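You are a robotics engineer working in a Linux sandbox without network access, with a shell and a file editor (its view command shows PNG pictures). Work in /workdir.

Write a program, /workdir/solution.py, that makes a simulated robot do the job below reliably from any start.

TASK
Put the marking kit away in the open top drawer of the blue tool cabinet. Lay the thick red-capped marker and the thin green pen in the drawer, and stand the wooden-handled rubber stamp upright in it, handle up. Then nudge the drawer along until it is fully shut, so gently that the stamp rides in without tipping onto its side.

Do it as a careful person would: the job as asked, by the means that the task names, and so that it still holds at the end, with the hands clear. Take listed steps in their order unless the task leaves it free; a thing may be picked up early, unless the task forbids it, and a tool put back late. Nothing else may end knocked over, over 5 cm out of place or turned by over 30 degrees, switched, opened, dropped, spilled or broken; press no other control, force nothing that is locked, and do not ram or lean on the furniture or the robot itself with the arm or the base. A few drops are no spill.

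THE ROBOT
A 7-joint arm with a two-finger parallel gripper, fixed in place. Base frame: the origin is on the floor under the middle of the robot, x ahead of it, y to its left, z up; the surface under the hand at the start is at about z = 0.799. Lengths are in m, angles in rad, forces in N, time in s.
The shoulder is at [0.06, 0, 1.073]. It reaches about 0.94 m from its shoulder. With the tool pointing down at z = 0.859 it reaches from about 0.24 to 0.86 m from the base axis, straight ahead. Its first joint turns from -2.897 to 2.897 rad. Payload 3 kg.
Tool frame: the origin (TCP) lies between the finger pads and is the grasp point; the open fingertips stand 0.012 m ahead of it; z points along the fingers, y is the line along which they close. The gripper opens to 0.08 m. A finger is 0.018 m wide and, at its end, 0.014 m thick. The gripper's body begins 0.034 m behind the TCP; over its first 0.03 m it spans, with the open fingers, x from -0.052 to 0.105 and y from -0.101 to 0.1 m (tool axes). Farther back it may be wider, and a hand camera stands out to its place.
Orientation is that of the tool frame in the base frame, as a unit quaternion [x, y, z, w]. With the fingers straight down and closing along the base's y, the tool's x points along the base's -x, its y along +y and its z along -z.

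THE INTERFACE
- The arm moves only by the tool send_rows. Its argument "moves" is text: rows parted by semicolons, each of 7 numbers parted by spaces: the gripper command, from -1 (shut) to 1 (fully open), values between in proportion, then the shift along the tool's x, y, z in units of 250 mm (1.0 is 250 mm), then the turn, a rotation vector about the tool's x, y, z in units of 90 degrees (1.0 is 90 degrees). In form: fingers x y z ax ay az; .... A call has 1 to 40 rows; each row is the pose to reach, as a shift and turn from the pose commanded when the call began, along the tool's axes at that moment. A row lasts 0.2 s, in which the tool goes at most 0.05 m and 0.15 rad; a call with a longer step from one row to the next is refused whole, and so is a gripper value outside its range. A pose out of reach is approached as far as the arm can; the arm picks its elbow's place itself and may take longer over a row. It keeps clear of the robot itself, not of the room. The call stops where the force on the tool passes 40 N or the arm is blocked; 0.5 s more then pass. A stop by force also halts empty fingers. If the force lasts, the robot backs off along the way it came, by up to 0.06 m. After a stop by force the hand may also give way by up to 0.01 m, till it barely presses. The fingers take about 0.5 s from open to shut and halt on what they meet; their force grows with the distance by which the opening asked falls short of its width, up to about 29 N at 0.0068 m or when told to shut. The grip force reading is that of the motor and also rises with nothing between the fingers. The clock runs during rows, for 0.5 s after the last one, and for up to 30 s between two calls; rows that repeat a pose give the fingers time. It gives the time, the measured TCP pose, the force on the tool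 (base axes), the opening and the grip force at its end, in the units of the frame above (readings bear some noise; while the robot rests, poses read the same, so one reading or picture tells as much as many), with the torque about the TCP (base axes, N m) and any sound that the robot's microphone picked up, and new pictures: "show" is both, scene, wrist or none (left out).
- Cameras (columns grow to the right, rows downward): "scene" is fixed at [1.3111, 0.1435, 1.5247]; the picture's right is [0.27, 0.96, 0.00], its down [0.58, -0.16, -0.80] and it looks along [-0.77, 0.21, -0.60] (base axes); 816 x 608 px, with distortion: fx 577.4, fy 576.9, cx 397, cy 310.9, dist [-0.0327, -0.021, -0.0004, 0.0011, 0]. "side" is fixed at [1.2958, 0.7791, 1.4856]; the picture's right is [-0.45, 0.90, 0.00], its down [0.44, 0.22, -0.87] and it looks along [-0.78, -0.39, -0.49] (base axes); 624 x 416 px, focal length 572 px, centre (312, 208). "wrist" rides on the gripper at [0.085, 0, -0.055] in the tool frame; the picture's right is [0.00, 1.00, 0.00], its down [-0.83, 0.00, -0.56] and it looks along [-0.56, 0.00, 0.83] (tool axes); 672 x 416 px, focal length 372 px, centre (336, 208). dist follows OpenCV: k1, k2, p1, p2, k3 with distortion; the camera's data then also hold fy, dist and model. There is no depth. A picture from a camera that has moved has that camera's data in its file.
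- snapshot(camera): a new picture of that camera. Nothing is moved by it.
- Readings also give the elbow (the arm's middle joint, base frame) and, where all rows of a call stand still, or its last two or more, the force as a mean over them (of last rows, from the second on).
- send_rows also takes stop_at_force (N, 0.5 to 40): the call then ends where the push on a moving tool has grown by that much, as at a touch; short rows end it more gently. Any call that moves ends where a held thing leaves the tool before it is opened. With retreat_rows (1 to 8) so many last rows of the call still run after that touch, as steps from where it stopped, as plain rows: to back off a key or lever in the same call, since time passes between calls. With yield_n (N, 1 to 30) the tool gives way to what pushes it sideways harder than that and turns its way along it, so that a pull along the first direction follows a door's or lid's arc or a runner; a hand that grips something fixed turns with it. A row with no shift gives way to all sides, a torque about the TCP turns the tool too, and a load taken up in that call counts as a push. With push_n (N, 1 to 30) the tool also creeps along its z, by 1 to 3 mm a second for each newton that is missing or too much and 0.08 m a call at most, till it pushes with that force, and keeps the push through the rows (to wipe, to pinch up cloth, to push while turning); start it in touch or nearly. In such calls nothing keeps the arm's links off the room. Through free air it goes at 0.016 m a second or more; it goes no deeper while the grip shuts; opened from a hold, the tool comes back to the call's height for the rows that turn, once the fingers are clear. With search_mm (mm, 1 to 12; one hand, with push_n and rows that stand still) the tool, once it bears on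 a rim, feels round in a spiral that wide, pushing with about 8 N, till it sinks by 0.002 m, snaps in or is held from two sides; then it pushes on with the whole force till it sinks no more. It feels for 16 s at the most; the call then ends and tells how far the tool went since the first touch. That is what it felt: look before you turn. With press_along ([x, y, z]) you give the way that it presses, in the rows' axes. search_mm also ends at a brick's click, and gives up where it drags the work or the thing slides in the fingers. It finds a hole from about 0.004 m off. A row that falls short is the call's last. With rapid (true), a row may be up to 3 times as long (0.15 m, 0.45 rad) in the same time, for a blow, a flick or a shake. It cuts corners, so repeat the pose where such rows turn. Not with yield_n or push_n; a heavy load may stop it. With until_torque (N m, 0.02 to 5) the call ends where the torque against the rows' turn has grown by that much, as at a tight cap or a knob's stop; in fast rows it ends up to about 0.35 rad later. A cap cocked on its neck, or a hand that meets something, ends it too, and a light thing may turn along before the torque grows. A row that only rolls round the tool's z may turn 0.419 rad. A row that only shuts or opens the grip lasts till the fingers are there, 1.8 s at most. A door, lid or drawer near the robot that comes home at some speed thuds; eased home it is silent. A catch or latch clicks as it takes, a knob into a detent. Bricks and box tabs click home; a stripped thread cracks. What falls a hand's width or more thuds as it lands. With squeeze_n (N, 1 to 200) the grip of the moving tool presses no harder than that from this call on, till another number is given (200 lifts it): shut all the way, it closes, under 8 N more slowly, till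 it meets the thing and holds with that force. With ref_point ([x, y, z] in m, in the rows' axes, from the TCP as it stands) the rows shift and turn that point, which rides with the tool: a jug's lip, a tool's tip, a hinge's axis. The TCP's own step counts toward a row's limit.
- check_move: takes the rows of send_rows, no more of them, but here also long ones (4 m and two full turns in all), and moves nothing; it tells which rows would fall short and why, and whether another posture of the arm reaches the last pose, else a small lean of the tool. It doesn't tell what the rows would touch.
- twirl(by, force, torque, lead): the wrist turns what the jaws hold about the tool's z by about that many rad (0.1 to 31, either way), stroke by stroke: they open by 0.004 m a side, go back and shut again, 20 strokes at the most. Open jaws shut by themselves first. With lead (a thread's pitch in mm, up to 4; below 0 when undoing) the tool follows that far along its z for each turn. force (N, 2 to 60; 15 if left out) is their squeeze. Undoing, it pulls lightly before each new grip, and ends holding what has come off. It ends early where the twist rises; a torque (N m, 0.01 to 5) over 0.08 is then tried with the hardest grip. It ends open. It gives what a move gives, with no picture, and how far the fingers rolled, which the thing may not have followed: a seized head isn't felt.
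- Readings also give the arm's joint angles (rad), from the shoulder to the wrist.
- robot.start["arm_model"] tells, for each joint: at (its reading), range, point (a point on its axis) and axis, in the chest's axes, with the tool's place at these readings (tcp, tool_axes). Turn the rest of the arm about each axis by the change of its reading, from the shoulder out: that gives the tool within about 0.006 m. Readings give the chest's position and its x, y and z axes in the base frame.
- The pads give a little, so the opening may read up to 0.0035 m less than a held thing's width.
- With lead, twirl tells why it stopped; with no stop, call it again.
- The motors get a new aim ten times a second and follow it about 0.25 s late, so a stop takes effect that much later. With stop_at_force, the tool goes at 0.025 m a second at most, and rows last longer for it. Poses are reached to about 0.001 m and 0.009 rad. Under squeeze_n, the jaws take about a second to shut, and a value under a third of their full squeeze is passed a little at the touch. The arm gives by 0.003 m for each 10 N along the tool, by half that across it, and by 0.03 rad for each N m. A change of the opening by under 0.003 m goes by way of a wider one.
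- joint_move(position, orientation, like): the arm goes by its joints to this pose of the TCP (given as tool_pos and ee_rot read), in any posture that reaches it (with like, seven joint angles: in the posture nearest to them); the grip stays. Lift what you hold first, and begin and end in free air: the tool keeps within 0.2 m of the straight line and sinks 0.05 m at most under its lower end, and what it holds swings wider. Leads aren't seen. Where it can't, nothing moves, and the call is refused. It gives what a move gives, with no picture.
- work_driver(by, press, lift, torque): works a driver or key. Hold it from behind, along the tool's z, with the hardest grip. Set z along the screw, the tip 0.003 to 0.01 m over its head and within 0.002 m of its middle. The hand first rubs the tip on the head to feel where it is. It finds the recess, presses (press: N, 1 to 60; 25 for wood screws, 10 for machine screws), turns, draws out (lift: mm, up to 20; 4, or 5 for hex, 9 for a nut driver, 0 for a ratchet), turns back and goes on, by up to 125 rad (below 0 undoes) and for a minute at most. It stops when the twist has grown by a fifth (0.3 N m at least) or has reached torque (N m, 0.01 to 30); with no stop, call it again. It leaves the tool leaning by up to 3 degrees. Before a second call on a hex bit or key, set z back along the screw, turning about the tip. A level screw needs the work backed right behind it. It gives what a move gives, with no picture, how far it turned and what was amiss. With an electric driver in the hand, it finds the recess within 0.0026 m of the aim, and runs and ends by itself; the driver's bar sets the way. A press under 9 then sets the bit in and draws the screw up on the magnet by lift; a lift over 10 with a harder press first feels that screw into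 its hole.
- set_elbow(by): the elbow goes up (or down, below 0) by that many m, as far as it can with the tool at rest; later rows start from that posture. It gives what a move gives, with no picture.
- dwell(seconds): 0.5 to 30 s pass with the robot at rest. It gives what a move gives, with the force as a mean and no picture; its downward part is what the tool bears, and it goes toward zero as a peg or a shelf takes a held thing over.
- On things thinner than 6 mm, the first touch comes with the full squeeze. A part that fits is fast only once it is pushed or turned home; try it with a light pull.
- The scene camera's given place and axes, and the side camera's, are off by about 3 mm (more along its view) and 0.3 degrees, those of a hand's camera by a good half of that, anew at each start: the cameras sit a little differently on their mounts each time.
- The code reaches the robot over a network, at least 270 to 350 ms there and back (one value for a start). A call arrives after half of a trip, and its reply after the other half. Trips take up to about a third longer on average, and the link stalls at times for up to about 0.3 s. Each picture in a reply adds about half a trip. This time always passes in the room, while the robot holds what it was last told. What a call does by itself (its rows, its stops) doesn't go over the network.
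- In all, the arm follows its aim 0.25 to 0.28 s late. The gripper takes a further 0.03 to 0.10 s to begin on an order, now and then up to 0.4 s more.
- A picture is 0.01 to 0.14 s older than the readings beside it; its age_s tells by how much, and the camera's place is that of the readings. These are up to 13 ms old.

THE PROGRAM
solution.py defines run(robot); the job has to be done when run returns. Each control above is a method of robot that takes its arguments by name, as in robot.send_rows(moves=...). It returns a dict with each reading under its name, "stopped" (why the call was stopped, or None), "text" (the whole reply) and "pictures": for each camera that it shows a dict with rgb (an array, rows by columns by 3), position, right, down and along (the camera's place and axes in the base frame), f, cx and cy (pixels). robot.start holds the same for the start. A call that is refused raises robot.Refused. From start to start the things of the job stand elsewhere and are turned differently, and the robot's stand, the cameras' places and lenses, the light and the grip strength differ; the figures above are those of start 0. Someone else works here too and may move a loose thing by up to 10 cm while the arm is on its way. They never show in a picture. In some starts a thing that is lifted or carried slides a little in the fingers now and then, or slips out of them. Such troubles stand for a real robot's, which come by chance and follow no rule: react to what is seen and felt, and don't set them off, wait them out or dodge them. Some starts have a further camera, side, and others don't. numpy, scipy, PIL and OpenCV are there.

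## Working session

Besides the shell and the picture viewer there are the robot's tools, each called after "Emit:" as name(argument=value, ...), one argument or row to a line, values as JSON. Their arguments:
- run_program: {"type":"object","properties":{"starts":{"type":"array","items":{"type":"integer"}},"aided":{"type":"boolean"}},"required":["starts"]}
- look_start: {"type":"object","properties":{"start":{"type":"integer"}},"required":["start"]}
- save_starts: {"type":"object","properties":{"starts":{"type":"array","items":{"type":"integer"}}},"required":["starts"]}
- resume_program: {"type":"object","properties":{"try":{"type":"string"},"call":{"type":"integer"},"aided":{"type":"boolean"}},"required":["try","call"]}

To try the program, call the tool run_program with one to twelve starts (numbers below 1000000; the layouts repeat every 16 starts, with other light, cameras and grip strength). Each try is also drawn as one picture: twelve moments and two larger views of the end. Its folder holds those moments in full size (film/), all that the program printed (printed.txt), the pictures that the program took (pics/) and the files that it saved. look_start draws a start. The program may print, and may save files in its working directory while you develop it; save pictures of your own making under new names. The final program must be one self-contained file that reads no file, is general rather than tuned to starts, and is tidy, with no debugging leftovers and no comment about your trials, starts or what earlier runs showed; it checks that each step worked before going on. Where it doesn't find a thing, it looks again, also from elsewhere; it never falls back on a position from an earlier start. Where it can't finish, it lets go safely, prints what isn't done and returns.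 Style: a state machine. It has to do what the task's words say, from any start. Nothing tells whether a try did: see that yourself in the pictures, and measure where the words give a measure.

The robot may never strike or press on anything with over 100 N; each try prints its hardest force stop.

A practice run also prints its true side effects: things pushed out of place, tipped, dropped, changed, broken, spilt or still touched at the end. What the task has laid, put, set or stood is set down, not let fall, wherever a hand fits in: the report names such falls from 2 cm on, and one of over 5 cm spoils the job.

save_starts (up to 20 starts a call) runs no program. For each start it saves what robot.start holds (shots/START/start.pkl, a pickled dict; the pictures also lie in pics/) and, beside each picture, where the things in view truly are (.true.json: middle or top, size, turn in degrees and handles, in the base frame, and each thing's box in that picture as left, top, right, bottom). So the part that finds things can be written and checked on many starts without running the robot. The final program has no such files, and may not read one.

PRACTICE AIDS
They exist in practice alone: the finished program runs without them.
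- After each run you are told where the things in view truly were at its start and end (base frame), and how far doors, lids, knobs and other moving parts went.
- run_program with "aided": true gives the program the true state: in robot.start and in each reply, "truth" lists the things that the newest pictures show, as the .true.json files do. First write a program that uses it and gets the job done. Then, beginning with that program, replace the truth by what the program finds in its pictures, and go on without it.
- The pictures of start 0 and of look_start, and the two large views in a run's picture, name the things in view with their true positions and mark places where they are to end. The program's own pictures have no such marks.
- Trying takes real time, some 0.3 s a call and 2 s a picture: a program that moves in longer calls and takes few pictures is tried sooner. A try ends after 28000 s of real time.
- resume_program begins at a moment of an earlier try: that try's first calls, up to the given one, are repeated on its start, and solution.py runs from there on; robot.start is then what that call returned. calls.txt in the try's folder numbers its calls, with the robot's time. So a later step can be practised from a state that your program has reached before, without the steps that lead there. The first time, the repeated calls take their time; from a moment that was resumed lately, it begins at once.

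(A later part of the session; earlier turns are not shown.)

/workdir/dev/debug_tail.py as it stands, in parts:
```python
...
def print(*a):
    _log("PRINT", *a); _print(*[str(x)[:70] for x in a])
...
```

```bash
cd /workdir && python3 - <<'E'
import glob,cv2,numpy as np
def pics(s,cam='wrist'): return sorted(glob.glob(f'runs/031_start{s}/pics/*_{cam}.png'))
def tile(f):
    im=cv2.resize(cv2.imread(f),(336,208),interpolation=cv2.INTER_AREA); cv2.putText(im,f[14:20]+' '+f.split('/')[-1][:3],(4,16),0,0.5,(0,255,255),1); return im
a=pics(734013)[-3:]+[sorted(glob.glob('runs/031_start734013/film/*'))[-2]]
b=pics(856014)[6:14]
c=pics(734015)[-19:-7]
ims=[tile(f) for f in a+b+c]
cv2.imwrite('dev/o.jpg',np.vstack([np.hstack(ims[k:k+4]) for k in range(0,len(ims),4)]),[1,88])
E
```

```text
(no output)
```

View /workdir/dev/o.jpg

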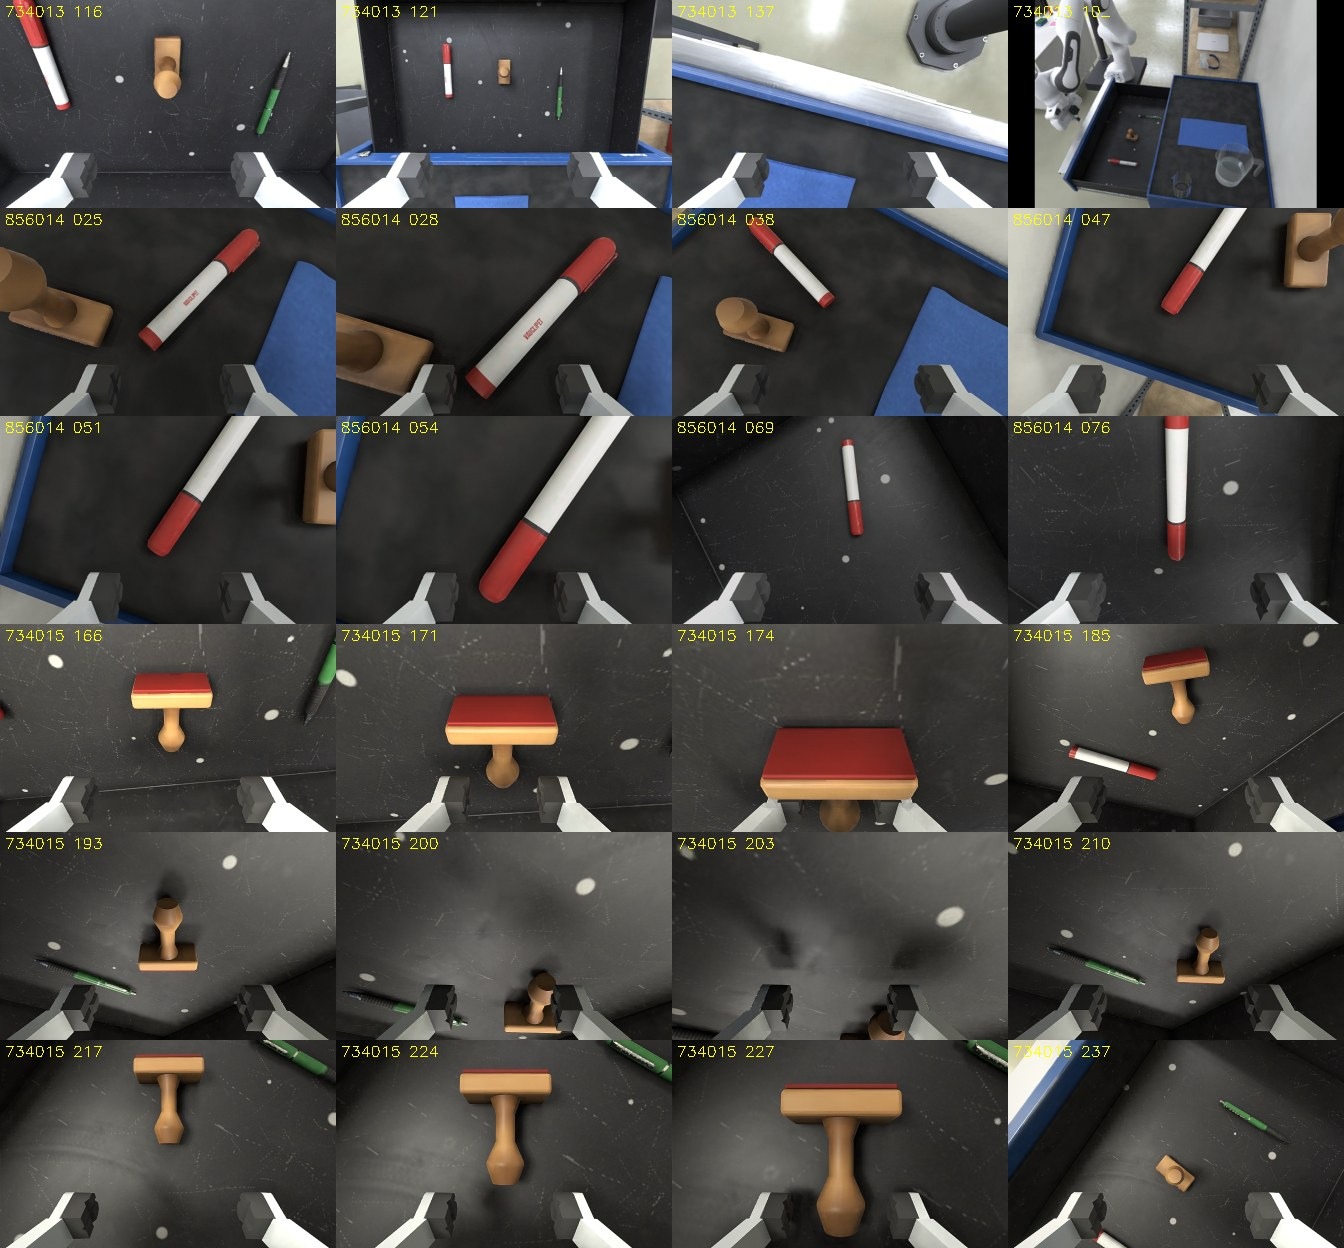

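```bash
cd /workdir && md5sum solution.py final_candidate2.txt && python3 -c "import ast;ast.parse(open('solution.py').read());print('parses')" && wc -l solution.py && grep -nE "open\(|truth|pickle|imwrite|imread|np\.load|\.save\(" solution.py | head
```

```text
ced6afcfa839c65c31b6eee77c7cfeef  solution.py
ced6afcfa839c65c31b6eee77c7cfeef  final_candidate2.txt
parses
1685 solution.py
```

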